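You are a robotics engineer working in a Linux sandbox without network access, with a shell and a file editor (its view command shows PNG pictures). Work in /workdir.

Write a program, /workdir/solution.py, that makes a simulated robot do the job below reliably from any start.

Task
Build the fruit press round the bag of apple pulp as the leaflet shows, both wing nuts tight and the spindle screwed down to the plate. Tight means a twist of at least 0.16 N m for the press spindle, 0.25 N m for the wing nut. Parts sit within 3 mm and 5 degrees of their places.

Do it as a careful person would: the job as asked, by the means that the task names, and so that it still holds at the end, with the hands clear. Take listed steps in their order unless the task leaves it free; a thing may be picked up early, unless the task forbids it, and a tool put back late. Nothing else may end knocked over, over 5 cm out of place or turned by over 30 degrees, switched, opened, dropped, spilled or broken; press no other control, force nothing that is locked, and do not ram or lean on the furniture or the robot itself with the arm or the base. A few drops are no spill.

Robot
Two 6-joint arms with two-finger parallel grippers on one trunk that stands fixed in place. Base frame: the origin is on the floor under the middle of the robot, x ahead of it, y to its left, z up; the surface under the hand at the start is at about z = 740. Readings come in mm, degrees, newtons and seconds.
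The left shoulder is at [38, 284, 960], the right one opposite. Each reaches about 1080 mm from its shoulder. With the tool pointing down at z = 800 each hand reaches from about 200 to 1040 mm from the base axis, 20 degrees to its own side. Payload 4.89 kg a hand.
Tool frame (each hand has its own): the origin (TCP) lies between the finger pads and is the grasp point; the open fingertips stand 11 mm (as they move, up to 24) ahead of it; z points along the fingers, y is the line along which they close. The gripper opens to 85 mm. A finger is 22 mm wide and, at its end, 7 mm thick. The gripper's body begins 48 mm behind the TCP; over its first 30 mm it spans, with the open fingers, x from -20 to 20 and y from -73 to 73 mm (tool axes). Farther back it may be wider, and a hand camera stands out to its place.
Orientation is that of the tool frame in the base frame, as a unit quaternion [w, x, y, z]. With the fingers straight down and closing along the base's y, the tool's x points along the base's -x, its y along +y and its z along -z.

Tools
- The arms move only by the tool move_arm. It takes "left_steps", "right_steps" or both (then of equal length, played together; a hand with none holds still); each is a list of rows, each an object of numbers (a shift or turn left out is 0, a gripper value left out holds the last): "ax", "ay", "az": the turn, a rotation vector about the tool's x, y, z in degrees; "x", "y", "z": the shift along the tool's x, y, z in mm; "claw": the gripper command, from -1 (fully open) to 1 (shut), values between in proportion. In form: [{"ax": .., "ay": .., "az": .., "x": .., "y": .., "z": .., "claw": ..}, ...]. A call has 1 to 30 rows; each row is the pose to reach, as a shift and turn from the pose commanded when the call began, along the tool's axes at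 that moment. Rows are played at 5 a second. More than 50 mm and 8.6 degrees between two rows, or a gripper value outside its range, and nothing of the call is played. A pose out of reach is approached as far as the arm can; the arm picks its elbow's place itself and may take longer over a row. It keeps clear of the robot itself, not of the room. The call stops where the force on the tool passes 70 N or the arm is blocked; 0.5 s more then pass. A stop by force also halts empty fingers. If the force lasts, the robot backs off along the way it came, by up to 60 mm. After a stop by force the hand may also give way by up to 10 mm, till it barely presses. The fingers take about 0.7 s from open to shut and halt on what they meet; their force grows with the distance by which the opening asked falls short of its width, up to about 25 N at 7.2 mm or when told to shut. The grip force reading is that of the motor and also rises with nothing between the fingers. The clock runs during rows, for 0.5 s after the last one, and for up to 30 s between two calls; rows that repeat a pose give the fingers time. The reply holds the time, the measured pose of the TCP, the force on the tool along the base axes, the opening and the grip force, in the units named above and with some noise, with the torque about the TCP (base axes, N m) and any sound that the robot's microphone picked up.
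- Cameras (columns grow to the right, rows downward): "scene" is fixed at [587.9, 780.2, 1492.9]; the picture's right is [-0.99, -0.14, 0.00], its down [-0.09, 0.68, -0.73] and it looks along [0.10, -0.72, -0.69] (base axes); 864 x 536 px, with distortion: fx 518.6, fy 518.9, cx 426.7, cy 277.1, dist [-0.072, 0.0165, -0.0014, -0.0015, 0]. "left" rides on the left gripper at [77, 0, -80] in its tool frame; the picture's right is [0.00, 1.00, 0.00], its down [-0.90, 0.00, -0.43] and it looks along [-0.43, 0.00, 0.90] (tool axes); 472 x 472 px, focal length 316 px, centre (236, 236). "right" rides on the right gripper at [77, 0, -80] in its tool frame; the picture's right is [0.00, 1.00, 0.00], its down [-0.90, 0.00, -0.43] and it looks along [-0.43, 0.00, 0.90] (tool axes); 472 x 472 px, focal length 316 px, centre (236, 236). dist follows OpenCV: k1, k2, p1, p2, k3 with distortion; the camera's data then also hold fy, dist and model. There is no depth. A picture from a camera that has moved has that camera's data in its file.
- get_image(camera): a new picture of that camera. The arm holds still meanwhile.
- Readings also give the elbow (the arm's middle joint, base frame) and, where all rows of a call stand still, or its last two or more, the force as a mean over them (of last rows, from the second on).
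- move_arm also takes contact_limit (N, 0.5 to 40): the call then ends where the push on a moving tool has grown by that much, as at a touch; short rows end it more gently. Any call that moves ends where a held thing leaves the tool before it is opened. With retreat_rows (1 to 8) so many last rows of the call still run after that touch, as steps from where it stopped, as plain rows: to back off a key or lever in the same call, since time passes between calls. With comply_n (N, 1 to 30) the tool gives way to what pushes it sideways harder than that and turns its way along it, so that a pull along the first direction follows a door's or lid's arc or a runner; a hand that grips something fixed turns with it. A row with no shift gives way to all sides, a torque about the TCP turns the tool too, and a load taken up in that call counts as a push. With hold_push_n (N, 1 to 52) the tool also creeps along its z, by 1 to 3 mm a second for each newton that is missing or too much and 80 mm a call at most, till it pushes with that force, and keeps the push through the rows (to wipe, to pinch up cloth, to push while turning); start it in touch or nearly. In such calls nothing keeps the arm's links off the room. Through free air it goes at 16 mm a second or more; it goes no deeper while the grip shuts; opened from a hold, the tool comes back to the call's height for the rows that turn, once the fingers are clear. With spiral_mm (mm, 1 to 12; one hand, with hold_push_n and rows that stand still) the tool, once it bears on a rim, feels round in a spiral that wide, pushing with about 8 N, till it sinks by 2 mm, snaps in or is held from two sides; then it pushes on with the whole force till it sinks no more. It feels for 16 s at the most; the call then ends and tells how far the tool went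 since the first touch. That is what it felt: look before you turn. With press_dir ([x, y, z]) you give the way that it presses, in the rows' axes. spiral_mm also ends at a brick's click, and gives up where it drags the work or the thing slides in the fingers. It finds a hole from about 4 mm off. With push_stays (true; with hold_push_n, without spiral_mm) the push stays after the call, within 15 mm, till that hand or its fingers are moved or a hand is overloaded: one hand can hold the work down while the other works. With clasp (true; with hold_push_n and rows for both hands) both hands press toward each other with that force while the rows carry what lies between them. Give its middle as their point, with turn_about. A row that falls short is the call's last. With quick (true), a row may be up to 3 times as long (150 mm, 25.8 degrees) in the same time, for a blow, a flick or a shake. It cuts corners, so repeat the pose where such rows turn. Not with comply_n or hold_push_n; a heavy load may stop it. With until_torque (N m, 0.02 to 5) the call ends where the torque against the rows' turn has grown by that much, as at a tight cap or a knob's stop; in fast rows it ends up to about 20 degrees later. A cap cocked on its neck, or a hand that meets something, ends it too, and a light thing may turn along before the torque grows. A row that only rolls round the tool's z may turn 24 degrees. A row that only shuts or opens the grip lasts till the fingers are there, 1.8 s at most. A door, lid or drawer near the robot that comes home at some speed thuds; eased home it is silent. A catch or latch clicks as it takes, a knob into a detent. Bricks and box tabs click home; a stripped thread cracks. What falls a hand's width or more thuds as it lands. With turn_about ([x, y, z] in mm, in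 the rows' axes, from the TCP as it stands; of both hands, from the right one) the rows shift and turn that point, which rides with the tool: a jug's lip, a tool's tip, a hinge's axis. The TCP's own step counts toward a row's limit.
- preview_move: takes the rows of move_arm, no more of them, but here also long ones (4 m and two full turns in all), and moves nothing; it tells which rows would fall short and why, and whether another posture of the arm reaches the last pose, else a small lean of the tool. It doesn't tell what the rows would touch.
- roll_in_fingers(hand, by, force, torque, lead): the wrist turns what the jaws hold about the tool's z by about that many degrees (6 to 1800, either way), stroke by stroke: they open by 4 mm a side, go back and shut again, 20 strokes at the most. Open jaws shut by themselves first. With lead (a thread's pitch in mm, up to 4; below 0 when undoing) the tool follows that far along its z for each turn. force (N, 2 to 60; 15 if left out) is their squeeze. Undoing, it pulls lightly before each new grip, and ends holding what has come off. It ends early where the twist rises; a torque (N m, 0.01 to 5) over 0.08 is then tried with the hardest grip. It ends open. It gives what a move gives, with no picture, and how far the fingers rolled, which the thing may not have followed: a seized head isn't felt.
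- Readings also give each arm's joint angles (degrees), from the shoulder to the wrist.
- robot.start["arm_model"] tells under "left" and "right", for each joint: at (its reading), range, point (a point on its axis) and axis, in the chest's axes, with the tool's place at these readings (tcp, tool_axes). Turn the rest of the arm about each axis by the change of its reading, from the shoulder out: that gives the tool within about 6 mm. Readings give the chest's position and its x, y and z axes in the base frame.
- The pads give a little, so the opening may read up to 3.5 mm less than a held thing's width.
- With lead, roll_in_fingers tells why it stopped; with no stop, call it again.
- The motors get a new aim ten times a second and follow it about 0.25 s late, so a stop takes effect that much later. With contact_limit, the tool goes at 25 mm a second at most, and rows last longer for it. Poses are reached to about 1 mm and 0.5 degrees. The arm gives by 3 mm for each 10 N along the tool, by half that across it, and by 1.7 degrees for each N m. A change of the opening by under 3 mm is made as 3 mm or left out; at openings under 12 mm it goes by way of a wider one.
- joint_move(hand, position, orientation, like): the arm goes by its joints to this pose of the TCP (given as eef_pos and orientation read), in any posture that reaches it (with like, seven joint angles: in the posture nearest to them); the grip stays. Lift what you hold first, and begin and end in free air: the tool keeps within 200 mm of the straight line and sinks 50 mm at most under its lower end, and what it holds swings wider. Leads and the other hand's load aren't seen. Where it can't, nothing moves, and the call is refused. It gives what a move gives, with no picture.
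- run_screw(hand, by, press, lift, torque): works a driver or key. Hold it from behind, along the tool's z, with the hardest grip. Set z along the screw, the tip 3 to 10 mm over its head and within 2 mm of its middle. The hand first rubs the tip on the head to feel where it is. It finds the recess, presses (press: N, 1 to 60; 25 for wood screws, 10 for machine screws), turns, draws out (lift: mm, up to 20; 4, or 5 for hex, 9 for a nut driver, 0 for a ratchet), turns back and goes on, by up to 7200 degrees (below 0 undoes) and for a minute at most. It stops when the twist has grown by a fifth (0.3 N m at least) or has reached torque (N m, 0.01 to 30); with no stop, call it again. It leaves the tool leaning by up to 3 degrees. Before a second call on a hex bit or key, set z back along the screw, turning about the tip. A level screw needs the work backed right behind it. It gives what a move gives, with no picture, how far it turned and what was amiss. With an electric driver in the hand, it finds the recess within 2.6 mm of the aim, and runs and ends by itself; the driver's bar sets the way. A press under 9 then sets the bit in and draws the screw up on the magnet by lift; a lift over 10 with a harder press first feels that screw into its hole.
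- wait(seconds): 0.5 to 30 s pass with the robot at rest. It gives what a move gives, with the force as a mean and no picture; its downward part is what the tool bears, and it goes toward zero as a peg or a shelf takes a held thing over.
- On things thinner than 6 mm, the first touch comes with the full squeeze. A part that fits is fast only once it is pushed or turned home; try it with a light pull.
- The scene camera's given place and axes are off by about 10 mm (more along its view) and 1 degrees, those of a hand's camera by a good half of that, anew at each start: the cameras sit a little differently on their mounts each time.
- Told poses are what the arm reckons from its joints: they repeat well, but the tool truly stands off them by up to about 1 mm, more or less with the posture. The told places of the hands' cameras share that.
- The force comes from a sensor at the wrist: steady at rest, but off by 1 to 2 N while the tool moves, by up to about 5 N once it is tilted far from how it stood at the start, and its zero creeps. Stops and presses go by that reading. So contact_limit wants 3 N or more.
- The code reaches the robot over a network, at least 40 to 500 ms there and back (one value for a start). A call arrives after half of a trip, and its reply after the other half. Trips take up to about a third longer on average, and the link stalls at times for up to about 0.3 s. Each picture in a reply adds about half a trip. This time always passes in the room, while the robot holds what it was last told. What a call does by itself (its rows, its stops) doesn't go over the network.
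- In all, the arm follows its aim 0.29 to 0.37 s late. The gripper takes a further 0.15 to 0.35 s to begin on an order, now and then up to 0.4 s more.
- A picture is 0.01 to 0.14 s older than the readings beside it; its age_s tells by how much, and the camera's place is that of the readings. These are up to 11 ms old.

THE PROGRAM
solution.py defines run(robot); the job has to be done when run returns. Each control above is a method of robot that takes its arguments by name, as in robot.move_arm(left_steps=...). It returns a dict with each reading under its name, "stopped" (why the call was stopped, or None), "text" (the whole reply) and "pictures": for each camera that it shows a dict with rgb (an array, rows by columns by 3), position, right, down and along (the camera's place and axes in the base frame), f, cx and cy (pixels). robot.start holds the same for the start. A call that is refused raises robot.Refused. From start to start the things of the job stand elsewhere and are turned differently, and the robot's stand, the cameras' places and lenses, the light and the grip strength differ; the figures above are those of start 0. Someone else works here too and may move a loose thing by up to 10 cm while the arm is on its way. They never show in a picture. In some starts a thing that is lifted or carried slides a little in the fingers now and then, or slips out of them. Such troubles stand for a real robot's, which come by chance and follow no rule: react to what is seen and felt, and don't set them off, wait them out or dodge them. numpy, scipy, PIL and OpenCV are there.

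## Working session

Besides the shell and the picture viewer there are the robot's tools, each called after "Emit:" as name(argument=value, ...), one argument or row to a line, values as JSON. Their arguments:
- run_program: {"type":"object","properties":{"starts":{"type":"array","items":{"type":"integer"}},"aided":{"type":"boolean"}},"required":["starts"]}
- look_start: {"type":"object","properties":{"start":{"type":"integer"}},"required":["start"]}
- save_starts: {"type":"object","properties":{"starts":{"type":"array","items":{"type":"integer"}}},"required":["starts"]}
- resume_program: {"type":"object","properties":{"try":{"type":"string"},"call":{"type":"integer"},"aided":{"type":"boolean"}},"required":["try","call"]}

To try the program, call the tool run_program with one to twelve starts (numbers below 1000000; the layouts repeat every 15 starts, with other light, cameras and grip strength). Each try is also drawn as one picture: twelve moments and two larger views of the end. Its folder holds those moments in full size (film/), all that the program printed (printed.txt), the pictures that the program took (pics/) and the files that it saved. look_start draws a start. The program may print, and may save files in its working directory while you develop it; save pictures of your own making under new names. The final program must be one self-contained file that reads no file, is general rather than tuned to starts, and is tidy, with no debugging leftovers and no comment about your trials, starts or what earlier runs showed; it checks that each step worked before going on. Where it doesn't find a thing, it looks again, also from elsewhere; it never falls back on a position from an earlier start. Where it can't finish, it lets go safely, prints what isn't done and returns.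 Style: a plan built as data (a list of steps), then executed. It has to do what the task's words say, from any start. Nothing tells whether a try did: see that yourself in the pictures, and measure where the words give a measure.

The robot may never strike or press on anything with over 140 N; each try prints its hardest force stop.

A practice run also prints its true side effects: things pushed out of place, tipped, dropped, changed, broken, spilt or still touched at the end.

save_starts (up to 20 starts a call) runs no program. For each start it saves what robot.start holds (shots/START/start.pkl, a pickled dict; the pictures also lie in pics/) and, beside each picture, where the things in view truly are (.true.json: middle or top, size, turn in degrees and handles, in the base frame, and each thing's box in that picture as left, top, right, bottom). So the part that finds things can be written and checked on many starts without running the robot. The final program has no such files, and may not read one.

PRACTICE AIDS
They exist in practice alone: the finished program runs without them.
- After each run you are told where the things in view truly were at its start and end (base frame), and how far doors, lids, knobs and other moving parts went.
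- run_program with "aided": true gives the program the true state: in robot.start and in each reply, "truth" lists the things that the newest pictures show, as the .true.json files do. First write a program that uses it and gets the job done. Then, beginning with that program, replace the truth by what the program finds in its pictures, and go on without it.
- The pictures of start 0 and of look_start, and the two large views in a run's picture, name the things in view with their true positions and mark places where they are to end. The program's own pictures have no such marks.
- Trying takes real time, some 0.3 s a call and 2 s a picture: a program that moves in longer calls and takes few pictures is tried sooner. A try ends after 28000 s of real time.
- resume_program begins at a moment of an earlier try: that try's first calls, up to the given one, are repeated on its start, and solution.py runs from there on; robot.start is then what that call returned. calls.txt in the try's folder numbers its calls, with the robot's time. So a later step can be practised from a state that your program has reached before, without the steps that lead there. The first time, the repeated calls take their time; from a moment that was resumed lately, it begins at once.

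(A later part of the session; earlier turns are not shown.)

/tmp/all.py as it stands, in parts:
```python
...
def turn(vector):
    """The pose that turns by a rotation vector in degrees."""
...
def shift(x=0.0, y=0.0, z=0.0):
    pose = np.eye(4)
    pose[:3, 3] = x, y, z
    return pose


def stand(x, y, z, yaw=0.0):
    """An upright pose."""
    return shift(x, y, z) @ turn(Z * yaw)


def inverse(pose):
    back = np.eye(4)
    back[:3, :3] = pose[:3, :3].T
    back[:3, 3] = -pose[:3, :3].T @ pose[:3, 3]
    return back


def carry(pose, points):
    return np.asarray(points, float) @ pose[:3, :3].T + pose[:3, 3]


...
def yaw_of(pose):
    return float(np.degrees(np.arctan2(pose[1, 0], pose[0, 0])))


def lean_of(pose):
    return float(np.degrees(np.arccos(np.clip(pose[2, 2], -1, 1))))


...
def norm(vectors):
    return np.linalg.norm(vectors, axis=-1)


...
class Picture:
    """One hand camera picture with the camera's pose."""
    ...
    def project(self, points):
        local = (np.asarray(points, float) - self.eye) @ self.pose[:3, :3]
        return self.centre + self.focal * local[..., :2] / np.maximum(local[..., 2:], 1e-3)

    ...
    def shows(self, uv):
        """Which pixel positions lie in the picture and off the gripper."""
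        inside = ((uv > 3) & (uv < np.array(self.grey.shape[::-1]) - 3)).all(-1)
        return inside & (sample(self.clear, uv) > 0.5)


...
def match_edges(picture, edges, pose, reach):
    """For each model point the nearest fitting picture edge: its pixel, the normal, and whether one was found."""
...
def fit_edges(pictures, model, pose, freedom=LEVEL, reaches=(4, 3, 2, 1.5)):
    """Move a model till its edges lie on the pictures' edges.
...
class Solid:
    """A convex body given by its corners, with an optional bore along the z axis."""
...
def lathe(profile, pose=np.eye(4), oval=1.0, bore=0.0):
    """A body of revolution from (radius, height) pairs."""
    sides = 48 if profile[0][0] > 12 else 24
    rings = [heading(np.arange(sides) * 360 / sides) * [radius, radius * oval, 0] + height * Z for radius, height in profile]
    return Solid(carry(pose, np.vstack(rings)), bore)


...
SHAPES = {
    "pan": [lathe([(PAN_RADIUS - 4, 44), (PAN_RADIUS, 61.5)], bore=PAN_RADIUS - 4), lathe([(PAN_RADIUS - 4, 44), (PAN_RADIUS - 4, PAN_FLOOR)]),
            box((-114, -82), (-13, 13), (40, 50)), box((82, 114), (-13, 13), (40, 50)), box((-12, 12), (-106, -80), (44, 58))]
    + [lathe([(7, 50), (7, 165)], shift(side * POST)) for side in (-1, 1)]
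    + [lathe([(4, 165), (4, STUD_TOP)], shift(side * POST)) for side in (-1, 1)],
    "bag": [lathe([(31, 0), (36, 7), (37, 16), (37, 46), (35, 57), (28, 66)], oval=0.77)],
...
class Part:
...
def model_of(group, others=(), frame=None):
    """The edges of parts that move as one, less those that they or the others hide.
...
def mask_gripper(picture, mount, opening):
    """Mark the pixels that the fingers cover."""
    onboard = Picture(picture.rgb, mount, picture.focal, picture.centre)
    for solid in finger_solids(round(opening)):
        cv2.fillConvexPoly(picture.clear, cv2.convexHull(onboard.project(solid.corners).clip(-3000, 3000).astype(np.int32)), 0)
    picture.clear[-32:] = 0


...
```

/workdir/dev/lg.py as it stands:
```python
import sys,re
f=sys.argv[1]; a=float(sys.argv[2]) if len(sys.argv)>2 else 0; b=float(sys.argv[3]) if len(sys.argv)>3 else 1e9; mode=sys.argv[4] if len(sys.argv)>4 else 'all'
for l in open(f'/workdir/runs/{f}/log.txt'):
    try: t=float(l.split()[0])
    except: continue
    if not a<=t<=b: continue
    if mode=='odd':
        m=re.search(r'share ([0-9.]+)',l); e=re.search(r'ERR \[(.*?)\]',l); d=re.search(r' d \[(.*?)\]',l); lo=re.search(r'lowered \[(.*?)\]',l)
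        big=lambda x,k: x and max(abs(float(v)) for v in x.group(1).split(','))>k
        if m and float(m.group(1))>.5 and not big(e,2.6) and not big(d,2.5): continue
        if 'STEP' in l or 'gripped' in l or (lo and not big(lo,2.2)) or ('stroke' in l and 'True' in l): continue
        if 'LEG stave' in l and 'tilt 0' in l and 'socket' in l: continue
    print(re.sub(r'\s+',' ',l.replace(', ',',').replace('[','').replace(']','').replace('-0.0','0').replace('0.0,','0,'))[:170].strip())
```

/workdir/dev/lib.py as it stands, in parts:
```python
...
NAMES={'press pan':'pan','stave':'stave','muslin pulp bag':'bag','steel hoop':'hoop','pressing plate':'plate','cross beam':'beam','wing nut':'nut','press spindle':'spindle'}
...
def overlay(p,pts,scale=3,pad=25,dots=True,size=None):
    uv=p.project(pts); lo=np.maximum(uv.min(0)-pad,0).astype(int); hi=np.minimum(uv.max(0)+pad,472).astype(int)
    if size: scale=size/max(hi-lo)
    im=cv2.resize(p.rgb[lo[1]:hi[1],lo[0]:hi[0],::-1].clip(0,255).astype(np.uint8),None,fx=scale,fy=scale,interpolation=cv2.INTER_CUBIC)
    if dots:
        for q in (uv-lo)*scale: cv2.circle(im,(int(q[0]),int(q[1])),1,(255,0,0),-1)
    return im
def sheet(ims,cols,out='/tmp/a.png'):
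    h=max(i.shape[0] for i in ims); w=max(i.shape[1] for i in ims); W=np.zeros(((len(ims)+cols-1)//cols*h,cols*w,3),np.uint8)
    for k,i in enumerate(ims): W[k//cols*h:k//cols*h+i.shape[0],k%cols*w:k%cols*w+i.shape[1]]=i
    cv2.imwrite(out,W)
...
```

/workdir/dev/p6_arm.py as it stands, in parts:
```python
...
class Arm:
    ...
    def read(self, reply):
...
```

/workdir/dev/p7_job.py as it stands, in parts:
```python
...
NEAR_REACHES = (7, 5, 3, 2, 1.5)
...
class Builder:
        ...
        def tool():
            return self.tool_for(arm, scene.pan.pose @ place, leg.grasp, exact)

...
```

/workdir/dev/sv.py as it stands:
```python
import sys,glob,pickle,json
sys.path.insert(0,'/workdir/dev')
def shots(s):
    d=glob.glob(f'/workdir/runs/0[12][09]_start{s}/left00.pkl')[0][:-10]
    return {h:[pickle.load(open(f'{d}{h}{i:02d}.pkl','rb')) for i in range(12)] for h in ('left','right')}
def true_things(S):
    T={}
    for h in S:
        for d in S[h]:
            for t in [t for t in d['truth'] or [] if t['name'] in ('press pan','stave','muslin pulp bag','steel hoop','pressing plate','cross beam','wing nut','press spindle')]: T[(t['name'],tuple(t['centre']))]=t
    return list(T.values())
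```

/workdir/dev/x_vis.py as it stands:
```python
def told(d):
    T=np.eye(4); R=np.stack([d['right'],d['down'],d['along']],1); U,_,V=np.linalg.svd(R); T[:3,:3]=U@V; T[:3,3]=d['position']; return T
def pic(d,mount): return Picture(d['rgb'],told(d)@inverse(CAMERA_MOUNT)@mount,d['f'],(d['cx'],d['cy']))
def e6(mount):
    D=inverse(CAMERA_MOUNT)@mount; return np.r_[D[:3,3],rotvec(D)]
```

```bash
cd /workdir; python dev/lg.py 021_start9 0 3000 odd | grep -v tighten | cut -c1-140 | head -70; ls runs/021_start1; cat runs/021_start1/printed.txt | head -30
```

```text
42 mount right 1.0
85 mount left 1.0
85 SURVEY missing cpu 29.7 pan(877,231,801) hoo(925,439,747) pla(916,21,752) bag(769,25,778) bea(751,-250,748) spi(951,-102,813) sta(672,330
85 LEG stave left tilt 44 w 30 722.4,288.9,745.3 -> 690,130,832.0
142 #26 hand stave share 0.84 d -0.7,0.3,-0.4 a -0.8,-0.6,0.8 ERR 0.6,-0.2,-3.5 y0 tilt 0.5/180
146 lowered 0.4,-0.1,-3.2 False
151 PULL left 877.0,227.6,740.0 -178.55 -> 807.0,257.6,740.0 -178.55
172 pulled 12.3,-5.5,0.1 0.41 15.5
176 #28 press pan share 0.72 d 4.5,3.5,0.1 a 0,0,-0.1 ERR -1.2,-2.0,0.1 y-1 tilt 0.0/0
176 PULL left 817.2,257.8,740.1 -177.95 -> 807.2,257.8,740.1 -177.95
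184 #29 press pan share 0.80 d 0.5,-0.8,-0.3 a 0,0,0.5 ERR -0.7,-2.8,-0.3 y-0 tilt 0.0/0
192 pulled 12.2,-1.8,0.8 0.15 15.5
196 LEG bag left tilt 12 w 57 768.7,24.8,746.0 -> the bag in the pan
220 #32 hand bag share 0.60 d -1.1,0.1,3.6 a 0,-1.6,-1.0 ERR 0.3,-0.7,-3.3 y-0 tilt 1.6/0
224 #33 hand bag share 0.57 d 0,0,0.0 a 0,-0.1,-0.3 ERR 0.9,-0.5,-3.8 y1 tilt 0.0/2
329 lowered -0.1,0.3,12.5 True
347 TEXT the left tool went since the first touch: -1.9,0.5,-0.9
347 felt -2.4,0.6,-1.2 F -0.8,1.0,6.9
382 lowered 0.2,0.5,12.5 True
401 TEXT the left tool went since the first touch: 1.2,2.9,-1.0
401 felt 1.7,3.3,-1.8 F -0.6,-0.3,6.8
507 lowered 0.2,-0.2,16.6 True
511 TEXT the left tool went since the first touch: 1.3,0.2,-13.3
511 TEXT stopped in row 3 (left hand): it sank and bears again,or is held from two sides; the commanded pose is now the measured one
511 felt 1.8,1.2,1.8 F -1.2,1.3,3.8
514 LEG stave left tilt 45 w 30 647.4,290.1,746.1 -> 690,145.0,832.0
540 #64 hand stave share 0.88 d -1.0,0.4,0.5 a -1.0,0.2,0.8 ERR -0.1,-0.3,-3.5 y1 tilt 0.5/1
544 lowered -0.2,0.4,-3.6 True
577 lowered 0.3,0.4,14.5 True
580 TEXT the left tool went since the first touch: 0.1,0.2,-13.3
580 TEXT stopped in row 3 (left hand): it sank and bears again,or is held from two sides; the commanded pose is now the measured one
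580 felt 0.6,0.6,0.8 F -1.9,1.2,3.6
583 LEG hoop left tilt 0 w 20 925.6,438.5,740.0 -> the hoop on the staves
615 LEG plate left tilt 12 w 30 915.6,20.5,740.0 -> the plate on the bag
647 LEG beam left tilt 12 w 36 750.7,-249.9,740.0 -> the beam on the posts
676 lowered 0.6,0.6,23.7 True
681 TEXT the left tool went since the first touch: -1.5,1.1,-24.0
681 TEXT stopped in row 3 (left hand): it sank and bears again,or is held from two sides; the commanded pose is now the measured one
681 felt -1.1,1.7,-0.2 F -1.3,1.6,2.3
684 LEG nut left tilt 0 w 16.5 644.1,-34.6,740.0 -> wing nut 1 on its post
719 pull 1.84
727 TEXT left hand out of reach,approached as far as the arm can: row 2 (row 2: joint 6 at its end (1 is at the shoulder); short by 1.0 mm a
728 TEXT left hand out of reach,approached as far as the arm can: row 1 (row 1: joint 6 at its end (1 is at the shoulder); short by 1.0 mm a
728 TROUBLE the left arm did not get where it was sent | move < screw
730 TEXT left hand out of reach,approached as far as the arm can: row 1 (row 1: joint 6 at its end (1 is at the shoulder); short by 2.0 mm a
732 TEXT left hand out of reach,approached as far as the arm can: row 2 (row 2: joint 3,6 at its end (1 is at the shoulder); short by 33.0 m
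732 TROUBLE the left arm did not get where it was sent | move < travel < pictures_from_above < survey < recover
818 SURVEY missing cpu 69.15 pan(812,261,801) spi(951,-102,813) nut(880,-192,749)
857 TEXT left hand out of reach,approached as far as the arm can: row 7 (row 7: joint 6 at its end (1 is at the shoulder); short by 1.0 mm a
875 TEXT left hand out of reach,approached as far as the arm can: row 5 (row 5: joint 6 at its end (1 is at the shoulder); short by 1.0 mm a
887 TEXT left hand out of reach,approached as far as the arm can: row 10 (row 10: joint 6 at its end (1 is at the shoulder); short by 1.0 mm
899 TEXT left hand out of reach,approached as far as the arm can: row 10 (row 10: joint 6 at its end (1 is at the shoulder); short by 1.0 mm
911 TEXT left hand out of reach,approached as far as the arm can: row 10 (row 10: joint 6 at its end (1 is at the shoulder); short by 1.0 mm
918 TEXT left hand out of reach,approached as far as the arm can: row 1 (row 1: joint 6 at its end (1 is at the shoulder); short by 1.0 mm a
926 TEXT left hand out of reach,approached as far as the arm can: row 1 (row 1: joint 6 at its end (1 is at the shoulder); short by 1.0 mm a
933 TEXT left hand out of reach,approached as far as the arm can: row 1 (row 1: joint 6 at its end (1 is at the shoulder); short by 1.0 mm a
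941 TEXT left hand out of reach,approached as far as the arm can: row 1 (row 1: joint 6 at its end (1 is at the shoulder); short by 1.0 mm a
959 TEXT left hand out of reach,approached as far as the arm can: row 5 (row 5: joint 6 at its end (1 is at the shoulder); short by 1.0 mm a
970 TEXT left hand out of reach,approached as far as the arm can: row 10 (row 10: joint 6 at its end (1 is at the shoulder); short by 1.0 mm
982 TEXT left hand out of reach,approached as far as the arm can: row 10 (row 10: joint 6 at its end (1 is at the shoulder); short by 2.0 mm
990 TEXT left hand out of reach,approached as far as the arm can: row 1 (row 1: joint 6 at its end (1 is at the shoulder); short by 1.0 mm a
997 TEXT left hand out of reach,approached as far as the arm can: row 1 (row 1: joint 6 at its end (1 is at the shoulder); short by 1.0 mm a
1007 stroke 117 free False 913.9,253.0,954.0 F 0.8,0.9,0.1 M 05 w 14.8 roll -51.76
1029 TROUBLE the fingers have lost the nut | screw
1114 SURVEY missing cpu 76.65 pan(814,262,800) spi(951,-102,813) nut(880,-192,749)
1129 #134 press pan share 0.39 d 3.4,-4.9,0.7 a 0,0,0.8 ERR -1.3,-1.0,0.4 y7 tilt 0.2/0
1146 TROUBLE the fingers did not get their hold | close_on < screw
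calls.txt
film
film.png
log.txt
looks
pics
printed.txt
solution.py
state
Trouble at 'put the beam on the posts': the beam has left the fingers
Trouble at 'put the beam on the posts': no beam is to be had
Trouble at 'put the beam on the posts': no beam is to be had
Trouble at 'put the beam on the posts': no beam is to be had
Not done: put the beam on the posts; put wing nut 1 on its post; tighten wing nut 1 on its post; put wing nut 2 on its post; tighten wing nut 2 on its post; put the spindle in the beam; tighten the spindle in the beam
```

```bash
cd /workdir; python dev/lg.py 021_start1 680 730 all | cut -c1-150; echo; python dev/lg.py 021_start9 300 405 all | cut -c1-150;  echo; python dev/lg.py 021_start9 647 722 all | cut -c1-150
```

```text
681 #77 seated plate share 0.73 d 1.5,0.3,-0.2 a -0.3,0.8,0.5 ERR 1.3,0.8,0.4 tilt 0.8/0
681 STEP put the beam on the posts call 294 cpu 56
681 LEG beam left tilt 0 w 36 648.1,-141.7,740.0 -> the beam on the posts
693 #78 part beam share 0.89 d -0.7,0.1,-0.2 a 0.5,-0.1,0.1 ERR -0.6,0.3,-0.2 y-0 tilt 0.5/0
701 gripped 35.9 of 36 at 0.6,-0.1,-1.2 F 0.3,0.6,-0.4
711 #79 hand beam share 0.78 d 0.5,0.1,0.6 a -0.2,-0.2,-0.3 ERR -0.9,0.6,-1.8 y-0 tilt 0.6/0
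711 #79 press pan share 0.61 d -0.8,-0.4,-1.3 a 0,-0.1,1.8 ERR -1.2,0.1,-0.2 y2 tilt 0.1/0
714 #80 hand beam share 0.77 d 0,0,0 a -0.1,0.1,0.0 ERR -0.5,0.7,-1.3 y-0 tilt 0.2/1
714 #80 press pan share 0.64 d 0.2,-0.2,-0.1 a 0,-0.1,-0.1 ERR -0.9,0,-0.3 y1 tilt 0.1/0
720 lowered -0.1,-0.1,23.3 True
725 TEXT the left tool went since the first touch: -0.3,-1.0,-10.9
725 TEXT stopped in row 3 (left hand): it sank and bears again,or is held from two sides; the commanded pose is now the measured one
725 felt -0.1,-1.0,12.4 F 0.4,-0.2,2.5
726 TEXT stopped in row 5 (left hand): the held thing left the tool; the commanded pose is now the measured one
726 TROUBLE the beam has left the fingers | send < play < line < insert < carry_out < fit

305 #43 part stave share 0.91 d 0.5,-0.1,-0.4 a 0,-0.1,-0.1 ERR 0.9,-0.3,-0.2 y-1 tilt 0.1/0
310 gripped 10.0 of 10 at -0.7,-0.1,-0.1 F -1.3,0,-0.4
318 #44 hand stave share 0.89 d -0.4,0.2,0.7 a -0.2,-0.3,0.2 ERR 1.1,-0.6,-1.5 y-0 tilt 0.2/0
318 #44 press pan share 0.72 d -0.1,0.6,0.4 a 0.1,-0.1,0.2 ERR 0.6,-0.4,-0.3 y1 tilt 0.1/0
324 #45 hand stave share 0.72 d 0.1,-0.1,-0.1 a 0.1,0,0.0 ERR 1.0,-0.5,-1.3 y0 tilt 0.3/0
324 #45 press pan share 0.69 d -0.3,0.1,-0.1 a 0.1,-0.1,0.1 ERR 0.4,-0.3,-0.4 y1 tilt 0.2/0
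329 lowered -0.1,0.3,12.5 True
347 TEXT the left tool went since the first touch: -1.9,0.5,-0.9
347 felt -2.4,0.6,-1.2 F -0.8,1.0,6.9
351 #46 seated stave share 0.73 d -1.3,-0.7,-0.3 a -0.1,0,-1.6 ERR -0.4,-1.1,-0.7 y-0 tilt 0.1/0
351 STEP put stave 4 in its socket call 153 cpu 52
351 LEG stave left tilt 0 w 10 873.6,680.5,740.6 -> stave 4 in its socket
358 #47 part stave share 0.89 d -0.8,0.7,-0.2 a 0,0,-1.4 ERR -1.2,0.3,0.4 y-0 tilt 0.1/0
364 gripped 10.0 of 10 at 0.7,-0.1,0.5 F -0.7,-0.7,0.2
372 #48 hand stave share 0.87 d 0.2,-0.1,0.4 a 0.2,0.4,0.1 ERR 0.3,0.9,-0.5 y-1 tilt 0.4/0
372 #48 press pan share 0.71 d -0.8,0.4,0.1 a 0.1,-0.1,-0.4 ERR -0.2,0.2,-0.3 y0 tilt 0.1/0
378 #49 hand stave share 0.69 d 0.3,0,1.2 a 0,-0.8,0.3 ERR 0,0,-1.7 y-0 tilt 0.8/0
378 #49 press pan share 0.71 d -0.1,-0.3,-0.1 a 0.1,0,-0.3 ERR -0.1,-0.1,-0.4 y0 tilt 0.1/0
382 lowered 0.2,0.5,12.5 True
401 TEXT the left tool went since the first touch: 1.2,2.9,-1.0
401 felt 1.7,3.3,-1.8 F -0.6,-0.3,6.8
404 #50 seated stave share 0.88 d 0,-0.3,-0.8 a -0.1,0,0.2 ERR 0,-0.9,-1.2 y-0 tilt 0.1/0
404 STEP put stave 5 in its socket call 171 cpu 54
404 LEG stave left tilt 0 w 10 751.9,713.0,741.0 -> stave 5 in its socket

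647 #76 seated plate share 0.79 d 0.9,-0.9,0 a 0.2,0.5,0.6 ERR 0.5,-0.8,-0.6 tilt 0.5/0
647 STEP put the beam on the posts call 290 cpu 61
647 LEG beam left tilt 12 w 36 750.7,-249.9,740.0 -> the beam on the posts
653 #77 part beam share 0.84 d -0.3,0,0.5 a -0.3,-0.3,0 ERR -0.6,0.2,0.5 y1 tilt 0.4/0
659 gripped 36.0 of 36 at -0.1,0.1,-0.1 F -0.7,0.3,0.7
668 #78 hand beam share 0.77 d 0.4,0,0.6 a 0,-0.2,-0.3 ERR -0.7,-1.1,0 y-0 tilt 0.4/0
668 #78 press pan share 0.68 d -0.1,-0.1,0.2 a 0.1,0,0.1 ERR 1.1,-1.7,0.1 y0 tilt 0.1/0
671 #79 hand beam share 0.71 d 0,0,0.1 a 0,0.3,0.0 ERR -1.2,-1.2,-0.5 y-0 tilt 0.1/0
671 #79 press pan share 0.64 d 0,-0.1,-0.3 a 0.1,0,0.3 ERR 1.0,-1.8,-0.2 y0 tilt 0.1/0
676 lowered 0.6,0.6,23.7 True
681 TEXT the left tool went since the first touch: -1.5,1.1,-24.0
681 TEXT stopped in row 3 (left hand): it sank and bears again,or is held from two sides; the commanded pose is now the measured one
681 felt -1.1,1.7,-0.2 F -1.3,1.6,2.3
684 #80 seated beam share 0.75 d -0.7,0.9,-0.6 a -0.2,-0.7,0 ERR -0.3,-1.1,-0.8 y0 tilt 0.7/0
684 STEP put wing nut 1 on its post call 308 cpu 61
684 LEG nut left tilt 0 w 16.5 644.1,-34.6,740.0 -> wing nut 1 on its post
690 #81 part nut share 0.78 d 0.5,-0.9,-0.3 a 0,0,-0.4 ERR 0.6,-0.5,-0.3 y-0 tilt 0.0/0
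696 gripped 16.8 of 16.5 at -0.5,-0.5,0.5 F -1.1,0.6,0.0
704 #82 hand nut share 0.70 d -0.5,-0.3,0.5 a 0,1.8,0.1 ERR -0.6,-1.2,-1.2 y0 tilt 2.1/1
704 #82 press pan share 0.59 d -0.9,-0.2,1.0 a 0.1,0,0.5 ERR 0.1,-1.9,0.8 y1 tilt 0.1/0
708 #83 hand nut share 0.72 d -0.4,-0.1,0.5 a 0.2,-0.2,0.1 ERR 0,-1.3,-2.2 y-0 tilt 0.2/2
708 #83 press pan share 0.60 d 0,-0.1,-0.3 a 0.1,0.1,0.1 ERR 0.1,-1.9,0.5 y1 tilt 0.2/0
712 lowered -1.0,-0.1,-1.2 True
719 pull 1.84
```

```bash
cd /workdir; cat > /tmp/t1.py <<'E'
exec(open('/workdir/dev/lib.py').read())
import sys
def load(f):
    d=pickle.load(open(f,'rb')); p=Picture(cv2.imdecode(d['png'],1),d['pose'],d['focal'],d['centre'],d['tint']); mask_gripper(p,d['mount'],d['opening']); d['pic']=p; d['tool']=d['pose']@inverse(d['mount']); return d
for f in sorted(glob.glob(f'/workdir/runs/{sys.argv[1]}/looks/*_hand.pkl')):
    d=load(f); k,P=d['parts'][d['group'][0]]
    T=[t for t in d['truth'] if NAMES.get(t['name'])==k]
    if not T: continue
    t=min(T,key=lambda t:norm(t['centre']-d['tool'][:3,3]))
    print(f[-12:-9],k,'true centre in tool',carry(inverse(d['tool']),t['centre']).round(1),'tilt',t['tilt'],'tooltilt',round(180-lean_of(d['tool']),1),t['foot_top_z'],round(d['opening'],1))
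E
python /tmp/t1.py 021_start14 | head -40; python - <<'E'
import pickle
d=pickle.load(open('/workdir/runs/021_start14/looks/030_hand.pkl','rb'))
print([t for t in d['truth'] if 'bag' in t['name']])
E
```

```text
030 bag true centre in tool [-2.8  0.5 24.5] tilt 0 tooltilt 12.5 [818.0, 885.0] 57.2
031 bag true centre in tool [-3.3 -0.3 24.6] tilt 5 tooltilt 17.5 [799.0, 872.0] 57.2
032 bag true centre in tool [-3.   0.2 24.2] tilt 6 tooltilt 18.5 [812.0, 887.0] 57.2
033 bag true centre in tool [-3.   0.2 25.3] tilt 6 tooltilt 18.6 [798.0, 872.0] 57.2
034 bag true centre in tool [-3.6 -0.2 25. ] tilt 6 tooltilt 18.4 [811.0, 885.0] 57.2
035 bag true centre in tool [-6.5 -0.2 32. ] tilt 3 tooltilt 18.4 [790.0, 861.0] 57.2
036 bag true centre in tool [-5.8  0.5 31.5] tilt 2 tooltilt 17.6 [754.0, 823.0] 57.2
062 bag true centre in tool [-2.9 -0.4 21. ] tilt 0 tooltilt 12.1 [823.0, 889.0] 57.2
063 bag true centre in tool [-2.7 -0.3 20.9] tilt 2 tooltilt 13.6 [807.0, 875.0] 57.2
064 bag true centre in tool [-2.1 -0.2 20.7] tilt 2 tooltilt 13.6 [821.0, 889.0] 57.2
065 bag true centre in tool [-1.8 -0.2 20.9] tilt 2 tooltilt 14.0 [805.0, 874.0] 57.2
066 bag true centre in tool [-2.1  0.1 21.1] tilt 2 tooltilt 13.9 [822.0, 890.0] 57.2
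067 bag true centre in tool [-2.3  0.3 20.7] tilt 2 tooltilt 13.9 [806.0, 875.0] 57.2
068 bag true centre in tool [-1.6  0.3 21. ] tilt 2 tooltilt 13.6 [766.0, 834.0] 57.2
094 bag true centre in tool [-1.8 -0.2 21.2] tilt 0 tooltilt 12.2 [823.0, 889.0] 57.2
095 bag true centre in tool [-2.   0.1 21.3] tilt 3 tooltilt 15.3 [805.0, 875.0] 57.2
096 bag true centre in tool [-2.1 -0.6 21.8] tilt 2 tooltilt 13.7 [821.0, 890.0] 57.2
097 bag true centre in tool [-1.5 -0.4 21.3] tilt 2 tooltilt 13.7 [806.0, 874.0] 57.2
098 bag true centre in tool [-2.  -0.1 21.2] tilt 1 tooltilt 13.2 [821.0, 889.0] 57.2
099 bag true centre in tool [-1.3 -0.1 21. ] tilt 2 tooltilt 14.3 [805.0, 874.0] 57.2
100 bag true centre in tool [-1.5  0.5 21.8] tilt 2 tooltilt 13.9 [766.0, 834.0] 57.2
126 bag true centre in tool [-2.4  0.2 20.3] tilt 0 tooltilt 12.0 [823.0, 890.0] 57.2
127 bag true centre in tool [-2.2 -0.1 19.8] tilt 8 tooltilt 19.8 [803.0, 879.0] 57.2
128 bag true centre in tool [-1.7 -0.1 19.4] tilt 8 tooltilt 19.6 [819.0, 894.0] 57.2
129 bag true centre in tool [-1.8 -0.  20. ] tilt 8 tooltilt 19.6 [804.0, 879.0] 57.2
130 bag true centre in tool [-1.9  0.2 20.3] tilt 5 tooltilt 17.0 [819.0, 891.0] 57.2
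131 bag true centre in tool [-2.2 -0.3 19.7] tilt 9 tooltilt 21.0 [803.0, 879.0] 57.2
132 bag true centre in tool [-3.   0.9 27.4] tilt 5 tooltilt 17.0 [755.0, 828.0] 57.2
[{'name': 'muslin pulp bag', 'centre': [826.0, 143.0, 852.0], 'size': [74.0, 57.0, 66.0], 'yaw': 99.0, 'tilt': 0, 'foot_top_z': [818.0, 885.0]}]
```

```bash
cd /workdir; cat >> dev/lib.py <<'E'
def load(f):
    d=pickle.load(open(f,'rb')); p=Picture(cv2.imdecode(d['png'],1),d['pose'],d['focal'],d['centre'],d['tint']); mask_gripper(p,d['mount'],d['opening']); d['pic']=p; d['tool']=d['pose']@inverse(d['mount']); d['n']=int(os.path.basename(f)[:3]); return d
MID={'pan': [0, -10.3, 94], 'stave': [0, 0, 46], 'bag': [0, 0, 33], 'hoop': [0, 0, 8], 'plate': [0, 0, 21.5], 'beam': [0, 0, 11], 'nut': [0, 0, 10], 'spindle': [0, 0, 48.5]}
def truth_of(d,k,P):
    T=[t for t in d['truth'] or [] if NAMES.get(t['name'])==k]; m=carry(P,MID[k])
    if not T: return None,None
    t=min(T,key=lambda t:norm(t['centre']-m)); return t,m-t['centre']
E
cat > /tmp/t2.py <<'E'
exec(open('/workdir/dev/lib.py').read())
import sys
def settle(pic,part,tool,z0):
    frame=stand(*tool[:3,3],yaw_of(tool@turn(Z*90))-90)
    model=model_of([part],(),frame); out=[]
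    for z in z0:
        pose,share=fit_edges([pic],model,frame@shift(z=-z),(1.5,0.3,2,0,0,1),NEAR_REACHES)
        out.append((share,(inverse(frame)@pose)[:3,3],pose@inverse(frame)))
    return out
for run in sys.argv[2:]:
  for f in sorted(glob.glob(f'/workdir/runs/{run}/looks/*_hand.pkl')):
    d=load(f); k,P=d['parts'][d['group'][0]]
    first=os.path.exists(f.replace(f"{d['n']:03d}_hand",f"{d['n']-1:03d}_part"))
    if first: held=inverse(d['tool'])@P
    if k not in sys.argv[1].split(','): continue
    part=Part(k,d['tool']@held); t,e=truth_of(d,k,part.pose)
    if t is None: continue
    o=settle(d['pic'],part,d['tool'],(0,4,8,12))
    print(run[-2:],d['n'],k,'F' if first else ' ','e0',e.round(1),'t%d/%.0f'%(t['tilt'],lean_of(part.pose)),'|',' '.join(f'{s:.2f}:{v[0]:.1f},{v[2]:.1f}' for s,v,_ in o))
E
OMP_NUM_THREADS=1 python /tmp/t2.py bag 021_start14 021_start9 021_start1 021_start0;  OMP_NUM_THREADS=1 python /tmp/t2.py hoop,plate,beam,nut 021_start9 021_start1 021_start0
```

```text
14 30 bag F e0 [-0.3 -1.1  3.8] t0/0 | 0.51:-1.2,0.8 0.65:-1.1,-4.4 0.57:-0.8,-5.4 0.39:0.1,-11.9
14 31 bag   e0 [ 0.5 -1.   3.8] t5/6 | 0.61:-1.0,0.6 0.55:-1.5,-5.1 0.52:-1.2,-5.7 0.54:-1.1,-6.3
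14 32 bag   e0 [ 0.  -1.2  3.4] t6/6 | 0.58:-1.1,-0.8 0.62:-1.5,-4.4 0.49:-1.4,-5.7 0.52:-1.2,-6.1
14 33 bag   e0 [ 0.1 -1.6  4.4] t6/7 | 0.58:-1.0,-0.3 0.47:-1.5,-5.1 0.47:-1.4,-5.4 0.49:-1.3,-5.9
14 34 bag   e0 [ 0.3 -0.8  4.3] t6/6 | 0.56:-1.0,0.2 0.46:-1.5,-5.1 0.45:-1.3,-5.8 0.49:-1.2,-6.2
14 35 bag   e0 [ 0.2 -0.3 11.8] t3/6 | 0.45:-0.2,-1.4 0.47:-0.2,-3.5 0.48:-0.2,-5.7 0.62:-1.9,-11.3
14 36 bag   e0 [-0.7  0.6 11.2] t2/6 | 0.32:0.5,-0.2 0.36:0.3,-2.6 0.34:-0.5,-5.9 0.58:-1.7,-11.7
14 62 bag F e0 [ 0.5 -0.6  0.4] t0/0 | 0.57:-1.3,-1.2 0.52:-1.1,-1.7 0.46:-0.3,-7.2 0.45:-0.1,-8.9
14 63 bag   e0 [ 0.5 -0.8  0.3] t2/2 | 0.64:-1.4,-0.5 0.60:-1.3,-1.2 0.42:-0.5,-6.9 0.44:-0.2,-8.9
14 64 bag   e0 [ 0.4 -1.4 -0.1] t2/2 | 0.62:-1.3,-0.7 0.53:-1.0,-1.6 0.44:-0.5,-6.7 0.42:-0.3,-9.1
14 65 bag   e0 [ 0.5 -1.7  0. ] t2/2 | 0.62:-1.5,-0.4 0.53:-1.4,-1.2 0.35:-0.5,-7.7 0.37:-0.3,-8.5
14 66 bag   e0 [ 0.1 -1.5  0.3] t2/2 | 0.63:-1.3,-0.9 0.51:-1.2,-1.5 0.43:-0.5,-6.7 0.40:-0.4,-8.0
14 67 bag   e0 [-0.1 -1.2 -0. ] t2/2 | 0.61:-1.4,0.1 0.56:-1.2,-1.3 0.41:-0.5,-7.2 0.38:-0.3,-8.6
14 68 bag   e0 [-1.9  0.3  0.1] t2/2 | 0.58:-1.6,-0.7 0.58:-1.6,-1.0 0.42:-1.5,-5.9 0.42:-0.8,-10.6
14 94 bag F e0 [ 0.5 -1.6  0.2] t0/0 | 0.65:-1.6,-0.9 0.58:-1.4,-1.7 0.52:-0.5,-7.3 0.46:-0.4,-7.8
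14 95 bag   e0 [ 0.1 -1.5  0.3] t3/3 | 0.65:-1.6,-0.8 0.53:-1.4,-1.7 0.54:-1.3,-2.0 0.45:-0.7,-7.8
14 96 bag   e0 [ 0.8 -1.4  0.9] t2/2 | 0.67:-1.6,-0.9 0.56:-1.5,-1.3 0.46:-0.6,-7.3 0.44:-0.6,-9.3
14 97 bag   e0 [ 0.7 -1.9  0.2] t2/2 | 0.62:-1.5,1.9 0.56:-1.4,-1.2 0.54:-1.2,-3.2 0.46:-0.4,-9.1
14 98 bag   e0 [ 0.3 -1.4  0.3] t1/1 | 0.60:-1.6,-1.1 0.55:-1.2,-1.9 0.50:-0.5,-7.7 0.47:-0.4,-8.1
14 99 bag   e0 [ 0.4 -2.  -0.1] t2/2 | 0.59:-1.5,-1.0 0.58:-1.3,-1.5 0.47:-1.2,-2.1 0.48:-0.6,-7.9
14 100 bag   e0 [-2.1  0.5  0.6] t2/2 | 0.60:-1.9,-0.6 0.54:-1.5,-1.3 0.38:-1.6,-6.2 0.45:-0.5,-12.1
14 126 bag F e0 [ 0.1 -1.3  0.1] t0/0 | 0.68:-1.4,0.0 0.66:-1.4,-0.3 0.53:-0.6,-6.1 0.47:-0.1,-9.4
14 127 bag   e0 [ 0.3 -1.3 -0.6] t8/8 | 0.68:-1.4,0.5 0.63:-1.3,0.3 0.50:-1.3,-6.0 0.53:-1.4,-9.4
14 128 bag   e0 [ 0.4 -1.6 -1.2] t8/8 | 0.55:-1.4,0.8 0.67:-1.4,0.1 0.50:-1.3,-6.0 0.49:-1.2,-9.6
14 129 bag   e0 [ 0.4 -1.7 -0.6] t8/8 | 0.63:-1.4,0.4 0.66:-1.3,0.2 0.51:-1.3,-6.0 0.51:-1.2,-10.0
14 130 bag   e0 [ 0.2 -1.8 -0.2] t5/5 | 0.68:-1.5,0.3 0.59:-1.4,-0.1 0.50:-0.9,-6.3 0.47:-0.7,-9.9
14 131 bag   e0 [ 0.5 -1.2 -0.8] t9/9 | 0.63:-1.4,0.5 0.61:-1.3,0.3 0.45:-1.4,-6.2 0.47:-1.2,-6.6
14 132 bag   e0 [-2.8  0.8  7. ] t5/5 | 0.33:-0.0,1.5 0.57:-1.6,-1.5 0.57:-1.8,-8.0 0.48:-1.7,-8.5
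t9 32 bag F e0 [-0.  -0.7  0.4] t0/0 | 0.62:0.0,0.2 0.56:0.6,-4.3 0.51:0.9,-7.3 0.47:1.3,-11.1
t9 33 bag   e0 [ 0.7 -0.6  0. ] t2/2 | 0.58:-0.0,0.2 0.58:0.5,-4.2 0.54:0.7,-7.5 0.41:0.8,-9.4
t1 30 bag F e0 [-0.6 -1.2  1.4] t0/0 | 0.61:-0.8,-0.5 0.53:-0.6,-1.6 0.44:0.1,-6.6 0.59:0.5,-9.7
t1 31 bag   e0 [-0.3 -0.8  1.9] t2/2 | 0.55:-0.8,-0.6 0.51:-0.7,-0.8 0.49:0.0,-6.6 0.57:0.3,-9.7
t0 32 bag F e0 [-0.1  0.   1.7] t0/0 | 0.61:-0.4,-1.8 0.61:-0.4,-1.9 0.47:0.2,-7.3 0.52:0.4,-9.1
t0 33 bag   e0 [0.6 0.4 1.4] t1/1 | 0.56:-0.4,-1.7 0.55:-0.3,-1.9 0.47:0.1,-7.1 0.51:0.3,-9.1
t9 70 hoop F e0 [-0.9 -0.8 -0. ] t0/0 | 0.85:0.2,0.1 0.85:0.2,0.0 0.41:0.5,-5.2 0.22:0.6,-10.5
t9 71 hoop   e0 [-0.1 -1.1 -0.7] t1/1 | 0.86:0.2,0.1 0.86:0.2,0.0 0.38:0.5,-5.4 0.32:0.5,-8.1
t9 74 plate F e0 [ 0.9 -0.7 -0.7] t0/0 | 0.58:-0.2,0.6 0.62:-0.2,0.6 0.22:-1.4,-5.5 0.38:-0.3,-11.0
t9 75 plate   e0 [ 1.2 -0.7 -0.1] t2/2 | 0.62:-0.3,0.6 0.62:-0.2,0.6 0.27:-1.2,-7.0 0.34:-0.6,-11.2
t9 78 beam F e0 [-0.4 -1.1  0.6] t0/0 | 0.75:-0.2,-0.8 0.56:-3.5,-1.2 0.41:-3.3,-4.6 0.32:-5.4,-6.2
t9 79 beam   e0 [-0.9 -1.2  0.3] t0/0 | 0.72:-0.3,-0.7 0.55:-3.5,-1.1 0.45:-3.1,-4.7 0.32:-5.1,-6.4
t9 82 nut F e0 [-0.3 -0.6 -0.7] t1/0 | 0.71:0.7,-0.5 0.57:-0.9,-3.8 0.48:0.6,-6.6 0.41:-0.8,-11.3
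t9 83 nut   e0 [ 0.3 -0.3 -1.2] t2/2 | 0.65:0.8,-0.6 0.54:-0.9,-3.6 0.41:0.9,-6.8 0.36:-0.2,-13.1
t1 71 hoop F e0 [-0.9  0.9  4.4] t4/0 | 0.65:-0.2,-1.8 0.67:-0.1,-2.2 0.46:0.2,-5.2 0.51:0.4,-7.1
t1 72 hoop   e0 [-1.   0.   4.3] t5/2 | 0.64:-0.2,-1.7 0.67:-0.2,-1.9 0.47:-0.0,-5.7 0.50:0.2,-7.1
t1 75 plate F e0 [0.5 0.4 1. ] t0/0 | 0.64:0.1,-0.0 0.64:0.1,-0.1 0.28:-1.0,-10.4 0.30:-0.2,-12.0
t1 76 plate   e0 [0.6 0.4 1.3] t2/2 | 0.53:-0.1,0.1 0.56:-0.1,0.0 0.32:-1.1,-10.7 0.31:-0.6,-11.8
t1 79 beam F e0 [-0.7  0.2 -1.1] t0/0 | 0.80:-0.4,-0.8 0.79:0.1,-1.6 0.68:-2.4,0.0 0.38:-6.9,-2.9
t1 80 beam   e0 [-0.3  0.3 -0.7] t1/1 | 0.79:-0.4,-0.8 0.75:-0.1,-1.3 0.63:-1.9,-0.4 0.45:-5.9,-2.5
t0 100 hoop F e0 [0.2 0.9 3.9] t4/0 | 0.53:-0.0,-1.1 0.67:-0.3,-0.8 0.60:0.5,-2.4 0.46:0.6,-5.9
t0 101 hoop   e0 [0.3 0.3 3.3] t5/3 | 0.65:-0.4,-0.6 0.61:-0.3,-0.8 0.68:0.7,-2.4 0.49:0.4,-5.6
t0 104 plate F e0 [0.2 0.6 0.1] t0/0 | 0.54:0.0,0.3 0.52:-0.2,0.3 0.34:-1.1,-10.5 0.33:-0.5,-11.3
t0 105 plate   e0 [ 0.2 -0.3  0.4] t1/1 | 0.52:0.1,0.3 0.51:0.1,0.2 0.33:-1.2,-10.6 0.30:-0.9,-11.1
t0 108 beam F e0 [-1.3  0.3  0.4] t0/0 | 0.79:0.8,-1.8 0.81:1.1,-2.2 0.53:-2.6,-2.7 0.42:-5.7,-4.0
t0 109 beam   e0 [-0.8  0.4  0.8] t1/1 | 0.70:0.7,-1.5 0.75:1.0,-2.0 0.57:-2.5,-2.9 0.28:-3.9,-5.9
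t0 112 nut F e0 [ 0.5 -0.3 -0.2] t1/0 | 0.65:0.4,-1.2 0.76:1.6,-2.9 0.43:0.4,-7.9 0.22:-0.2,-12.2
t0 113 nut   e0 [-0.6  0.3  0. ] t0/1 | 0.63:0.4,-1.2 0.72:1.6,-2.9 0.41:0.6,-7.6 0.30:0.1,-11.8
t0 166 nut F e0 [ 0.6  0.2 -0.4] t1/0 | 0.75:0.4,-1.5 0.74:0.8,-4.1 0.77:1.1,-6.0 0.65:1.5,-11.0
t0 168 nut F e0 [ 0.9  0.5 -1.2] t0/0 | 0.78:0.8,-0.8 0.82:1.8,-2.3 0.45:0.7,-6.2 0.32:-0.7,-11.7
t0 194 nut F e0 [ 1.   0.7 -0.4] t0/0 | 0.78:1.1,-0.8 0.49:0.0,-4.5 0.45:1.1,-7.2 0.29:-0.3,-11.8
t0 220 nut F e0 [ 0.8  0.5 -0.7] t0/0 | 0.76:1.1,-1.0 0.43:-0.0,-4.8 0.44:1.0,-6.4 0.35:-0.7,-11.7
t0 246 nut F e0 [ 0.4  0.7 -0.5] t1/0 | 0.75:1.0,-0.6 0.49:-0.2,-4.5 0.47:0.7,-7.5 0.28:-0.6,-11.7
```

```bash
cd /workdir; cat > /tmp/t3.py <<'E'
exec(open('/workdir/dev/lib.py').read())
ims=[]
for f in ['021_start0/looks/168_hand','021_start0/looks/112_hand','021_start0/looks/100_hand','021_start1/looks/079_hand','021_start14/looks/062_hand','021_start9/looks/045_hand']:
    d=load(f'/workdir/runs/{f}.pkl'); k,P=d['parts'][d['group'][0]]; part=Part(k,P); p=d['pic']
    pts=carry(P,model_of([part])(carry(inverse(P),p.eye)).points); uv=p.project(pts); pts=pts[p.shows(uv)]
    ims.append(overlay(p,pts,size=480,pad=20 if k=='nut' else 60))
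sheet(ims,3)
E
OMP_NUM_THREADS=1 python /tmp/t3.py
```

```text
(no output)
```

View /tmp/a.png

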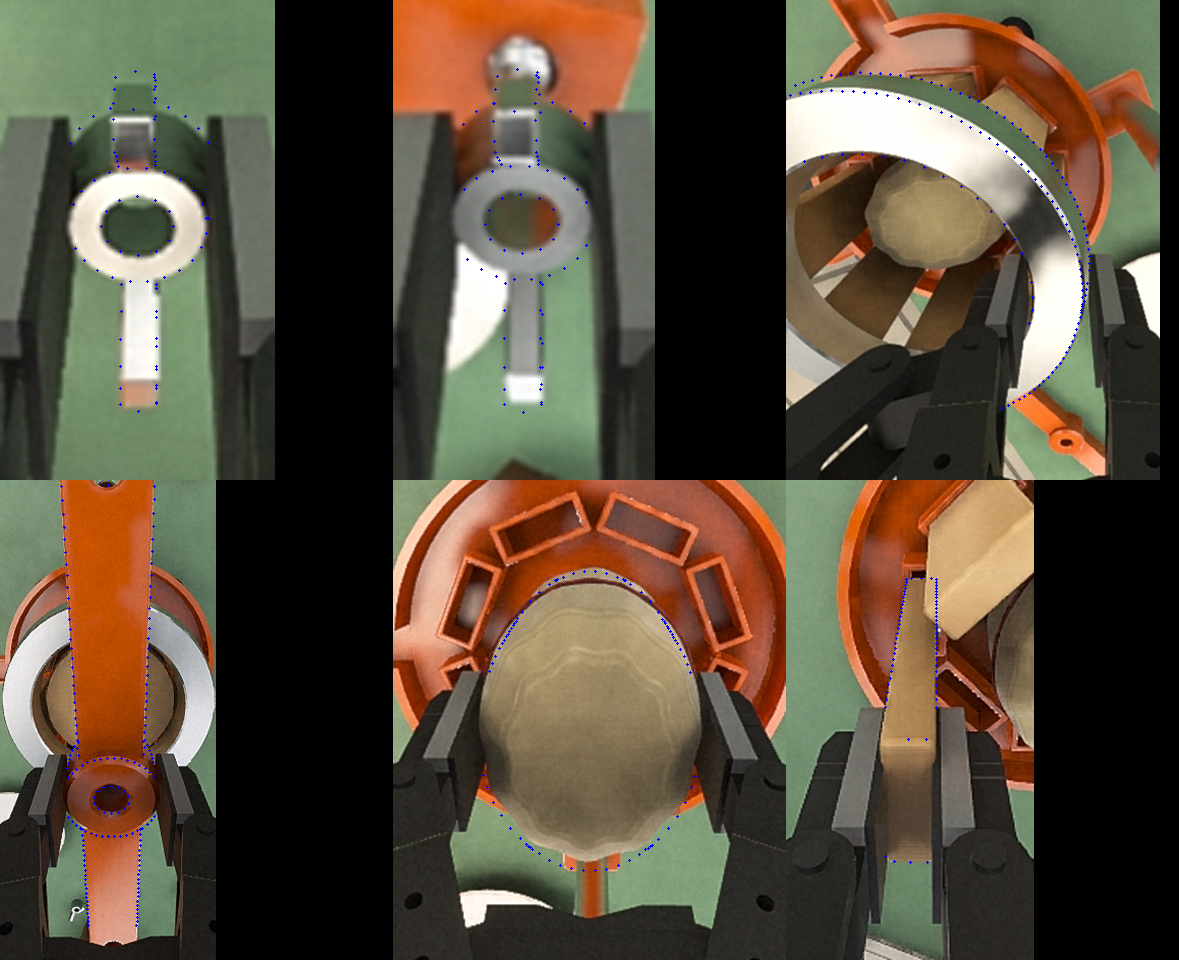

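```bash
cd /workdir; cat > /tmp/t4.py <<'E'
exec(open('/workdir/dev/lib.py').read())
D=[]
for f in sorted(glob.glob('/workdir/runs/021_start[09]/looks/*.pkl')):
    if f.endswith(('press.pkl','seated.pkl')): continue
    d=pickle.load(open(f,'rb')); k,P=d['parts'][d['group'][0]]
    if k!='nut': continue
    d=load(f); first=os.path.exists(f.replace(f"{d['n']:03d}_hand",f"{d['n']-1:03d}_part"))
    if f.endswith('part.pkl'): P=d['change']@P; P=stand(P[0,3],P[1,3],740,yaw_of(P))
    elif not first: continue
    D.append((d['pic'],P,f[-12:-4]))
print(len(D),[t for t in d['truth'] if 'nut' in t['name']][0])
def setp(v):
    rb,rt,h,bore,x0,z0,x1,z1,x2,z2,x3,z3,z4,t=v
    w=lambda s:Solid([(s*x,y,z) for x,z in ((7,2),(x0,z0),(x1,z1),(x2,z2),(x3,z3),(7,z4)) for y in (-t,t)],step=1.5)
    SHAPES['nut']=[lathe([(rb,0),(rt,h)],bore=bore),w(-1),w(1)]
def score(v,show=False,fz=0):
    setp(v); S=[]
    for p,P,n in D:
        m=model_of([Part('nut',P)]); Q,s=fit_edges([p],m,P,(1.5,1.5,fz,0,0,3),(3,1.5))
        e=m(carry(inverse(Q),p.eye)); uv,nm,hit,sh=match_edges(p,e,Q,2.5); miss=((p.project(carry(Q,e.points))-uv)*nm).sum(1)
        S.append((np.exp(-0.5*(miss/0.6)**2)*hit).sum()/sh.sum())
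        if show: print(n,round(s,2),(inverse(P)@Q)[:3,3].round(1),end='; ')
    return np.mean(S)
v=np.array([9,7.75,12,4,13,4,19.5,12,19.5,20,15,20,11,2.]); best=score(v); print(best)
for step in (1,.5,.25):
  for rep in range(2):
    for i in range(len(v)):
        for sg in (1,-1):
            w=v.copy(); w[i]+=sg*step*(0.4 if i in (0,1,3,13) else 1); s=score(w)
            if s>best+0.001: v,best=w,s; break
  print(step,best,v.round(2).tolist())
score(v,True,2)
E
OMP_NUM_THREADS=1 python /tmp/t4.py
```

```text
14 {'name': 'wing nut', 'centre': [913.0, 263.0, 946.0], 'size': [39.0, 18.0, 20.0], 'yaw': -87.0, 'tilt': 2, 'foot_top_z': [935.0, 956.0]}
0.625053299300096
1 0.7077373308001308 [8.6, 7.75, 12.0, 4.0, 11.0, 5.0, 18.5, 12.0, 18.5, 20.0, 16.0, 20.0, 12.0, 2.0]
0.5 0.719231911707256 [8.6, 7.55, 12.0, 4.0, 11.0, 5.0, 18.5, 12.5, 18.5, 20.0, 16.0, 19.5, 11.5, 2.0]
0.25 0.7435367220578115 [8.7, 7.65, 11.75, 4.1, 10.75, 5.0, 18.5, 12.25, 18.5, 20.0, 16.0, 19.5, 11.5, 1.9]
111_part 0.81 [-0.1  0.1  0. ]; 112_hand 0.72 [ 0.3 -0.2 -0.8]; 165_part 0.81 [ 0.1 -0.  -0.9]; 166_hand 0.81 [ 0.1 -0.2  0.1]; 167_part 0.8 [0.3 0.  0.5]; 168_hand 0.85 [-0.5 -0.  -0.1]; 193_part 0.9 [ 0.3 -0.   0.1]; 194_hand 0.86 [-0.4 -0.2  0.3]; 219_part 0.9 [ 0.5 -0.   0.7]; 220_hand 0.91 [-0.6 -0.  -0.2]; 245_part 0.89 [ 0.3 -0.   0.3]; 246_hand 0.91 [-0.6 -0.3  0.1]; 081_part 0.85 [-0.2  0.   0.1]; 082_hand 0.7 [ 0.2 -0.4  0. ]; 
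```

```bash
cd /workdir; awk '$0 ~ / 15[89][0-9]\.| 160[0-9]\./' runs/021_start0/calls.txt | cut -c1-220 | head -20; head -3 runs/021_start0/calls.txt | cut -c1-200; grep -h seated runs/021_start{0,1,9}/log.txt | cut -c8-120 | sed 's/  */ /g; s/, /,/g' | grep -v "stave share 0.[789]" | head -30
```

```text
814 1581.9 s move_arm
815 1584.2 s move_arm
816 1584.5 s get_image
817 1585.9 s move_arm
818 1588.7 s move_arm
819 1590.3 s move_arm
820 1591.8 s move_arm
821 1597.2 s move_arm
822 1602.3 s move_arm
823 1602.6 s get_image
824 1604.1 s move_arm
825 1606.3 s move_arm
826 1607.8 s move_arm
827 1609.5 s move_arm
1 2.9 s move_arm
2 7.0 s move_arm
3 7.3 s get_image
 #34 seated bag share 0.58 d [0.4,1.0,0.6] a [-0.3,-1.2,-0.3] ERR [0.7,0.7,0.6] y-0 tilt 1.2/0
 #102 seated hoop share 0.59 d [1.2,-0.1,0.4] a [-1.4,1.1,0.7] ERR [1.1,0.3,-1.5] tilt 1.8/0
 #106 seated plate share 0.72 d [0.8,0.3,-0.3] a [-0.4,0.6,0.3] ERR [0.6,-0.1,-0.3] tilt 0.9/0
 #110 seated beam share 0.69 d [-0.1,-0.8,-0.8] a [0.1,-0.4,-0.1] ERR [-0.4,-0.2,-0.4] y0 tilt 1.2/0
 #114 seated nut share 0.79 d [-0.3,0.7,-0.8] a [-0.1,-0.2,-0.1] ERR [0.1,0.8,-0.1] y-0 tilt 2.4/0
 #32 seated bag share 0.53 d [0.1,0.6,0.5] a [-0.5,-0.2,-1.3] ERR [-0.2,-0.5,0.2] y-0 tilt 0.5/0
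 #73 seated hoop share 0.75 d [-0.3,-0.1,1.0] a [-0.2,0.4,-1.1] ERR [-0.8,0.4,-0.3] tilt 0.4/0
 #77 seated plate share 0.73 d [1.5,0.3,-0.2] a [-0.3,0.8,0.5] ERR [1.3,0.8,0.4] tilt 0.8/0
 #34 seated bag share 0.59 d [-0.3,-0.4,0.5] a [-0.5,-1.7,0.3] ERR [0.7,-0.4,0.2] y0 tilt 1.7/0
 #72 seated hoop share 0.65 d [0.7,-0.7,-0.5] a [-1.1,2.0,0.4] ERR [-0.3,-0.5,-1.0] tilt 2.3/0
 #76 seated plate share 0.79 d [0.9,-0.9,-0.0] a [0.2,0.5,0.6] ERR [0.5,-0.8,-0.6] tilt 0.5/0
 #80 seated beam share 0.75 d [-0.7,0.9,-0.6] a [-0.2,-0.7,-0.0] ERR [-0.3,-1.1,-0.8] y0 tilt 0.7/0
 #84 seated nut share 0.80 d [-0.5,0.1,-0.8] a [0.2,-0.2,3.6] ERR [0.4,-0.7,-0.3] y-0 tilt 0.3/0
```

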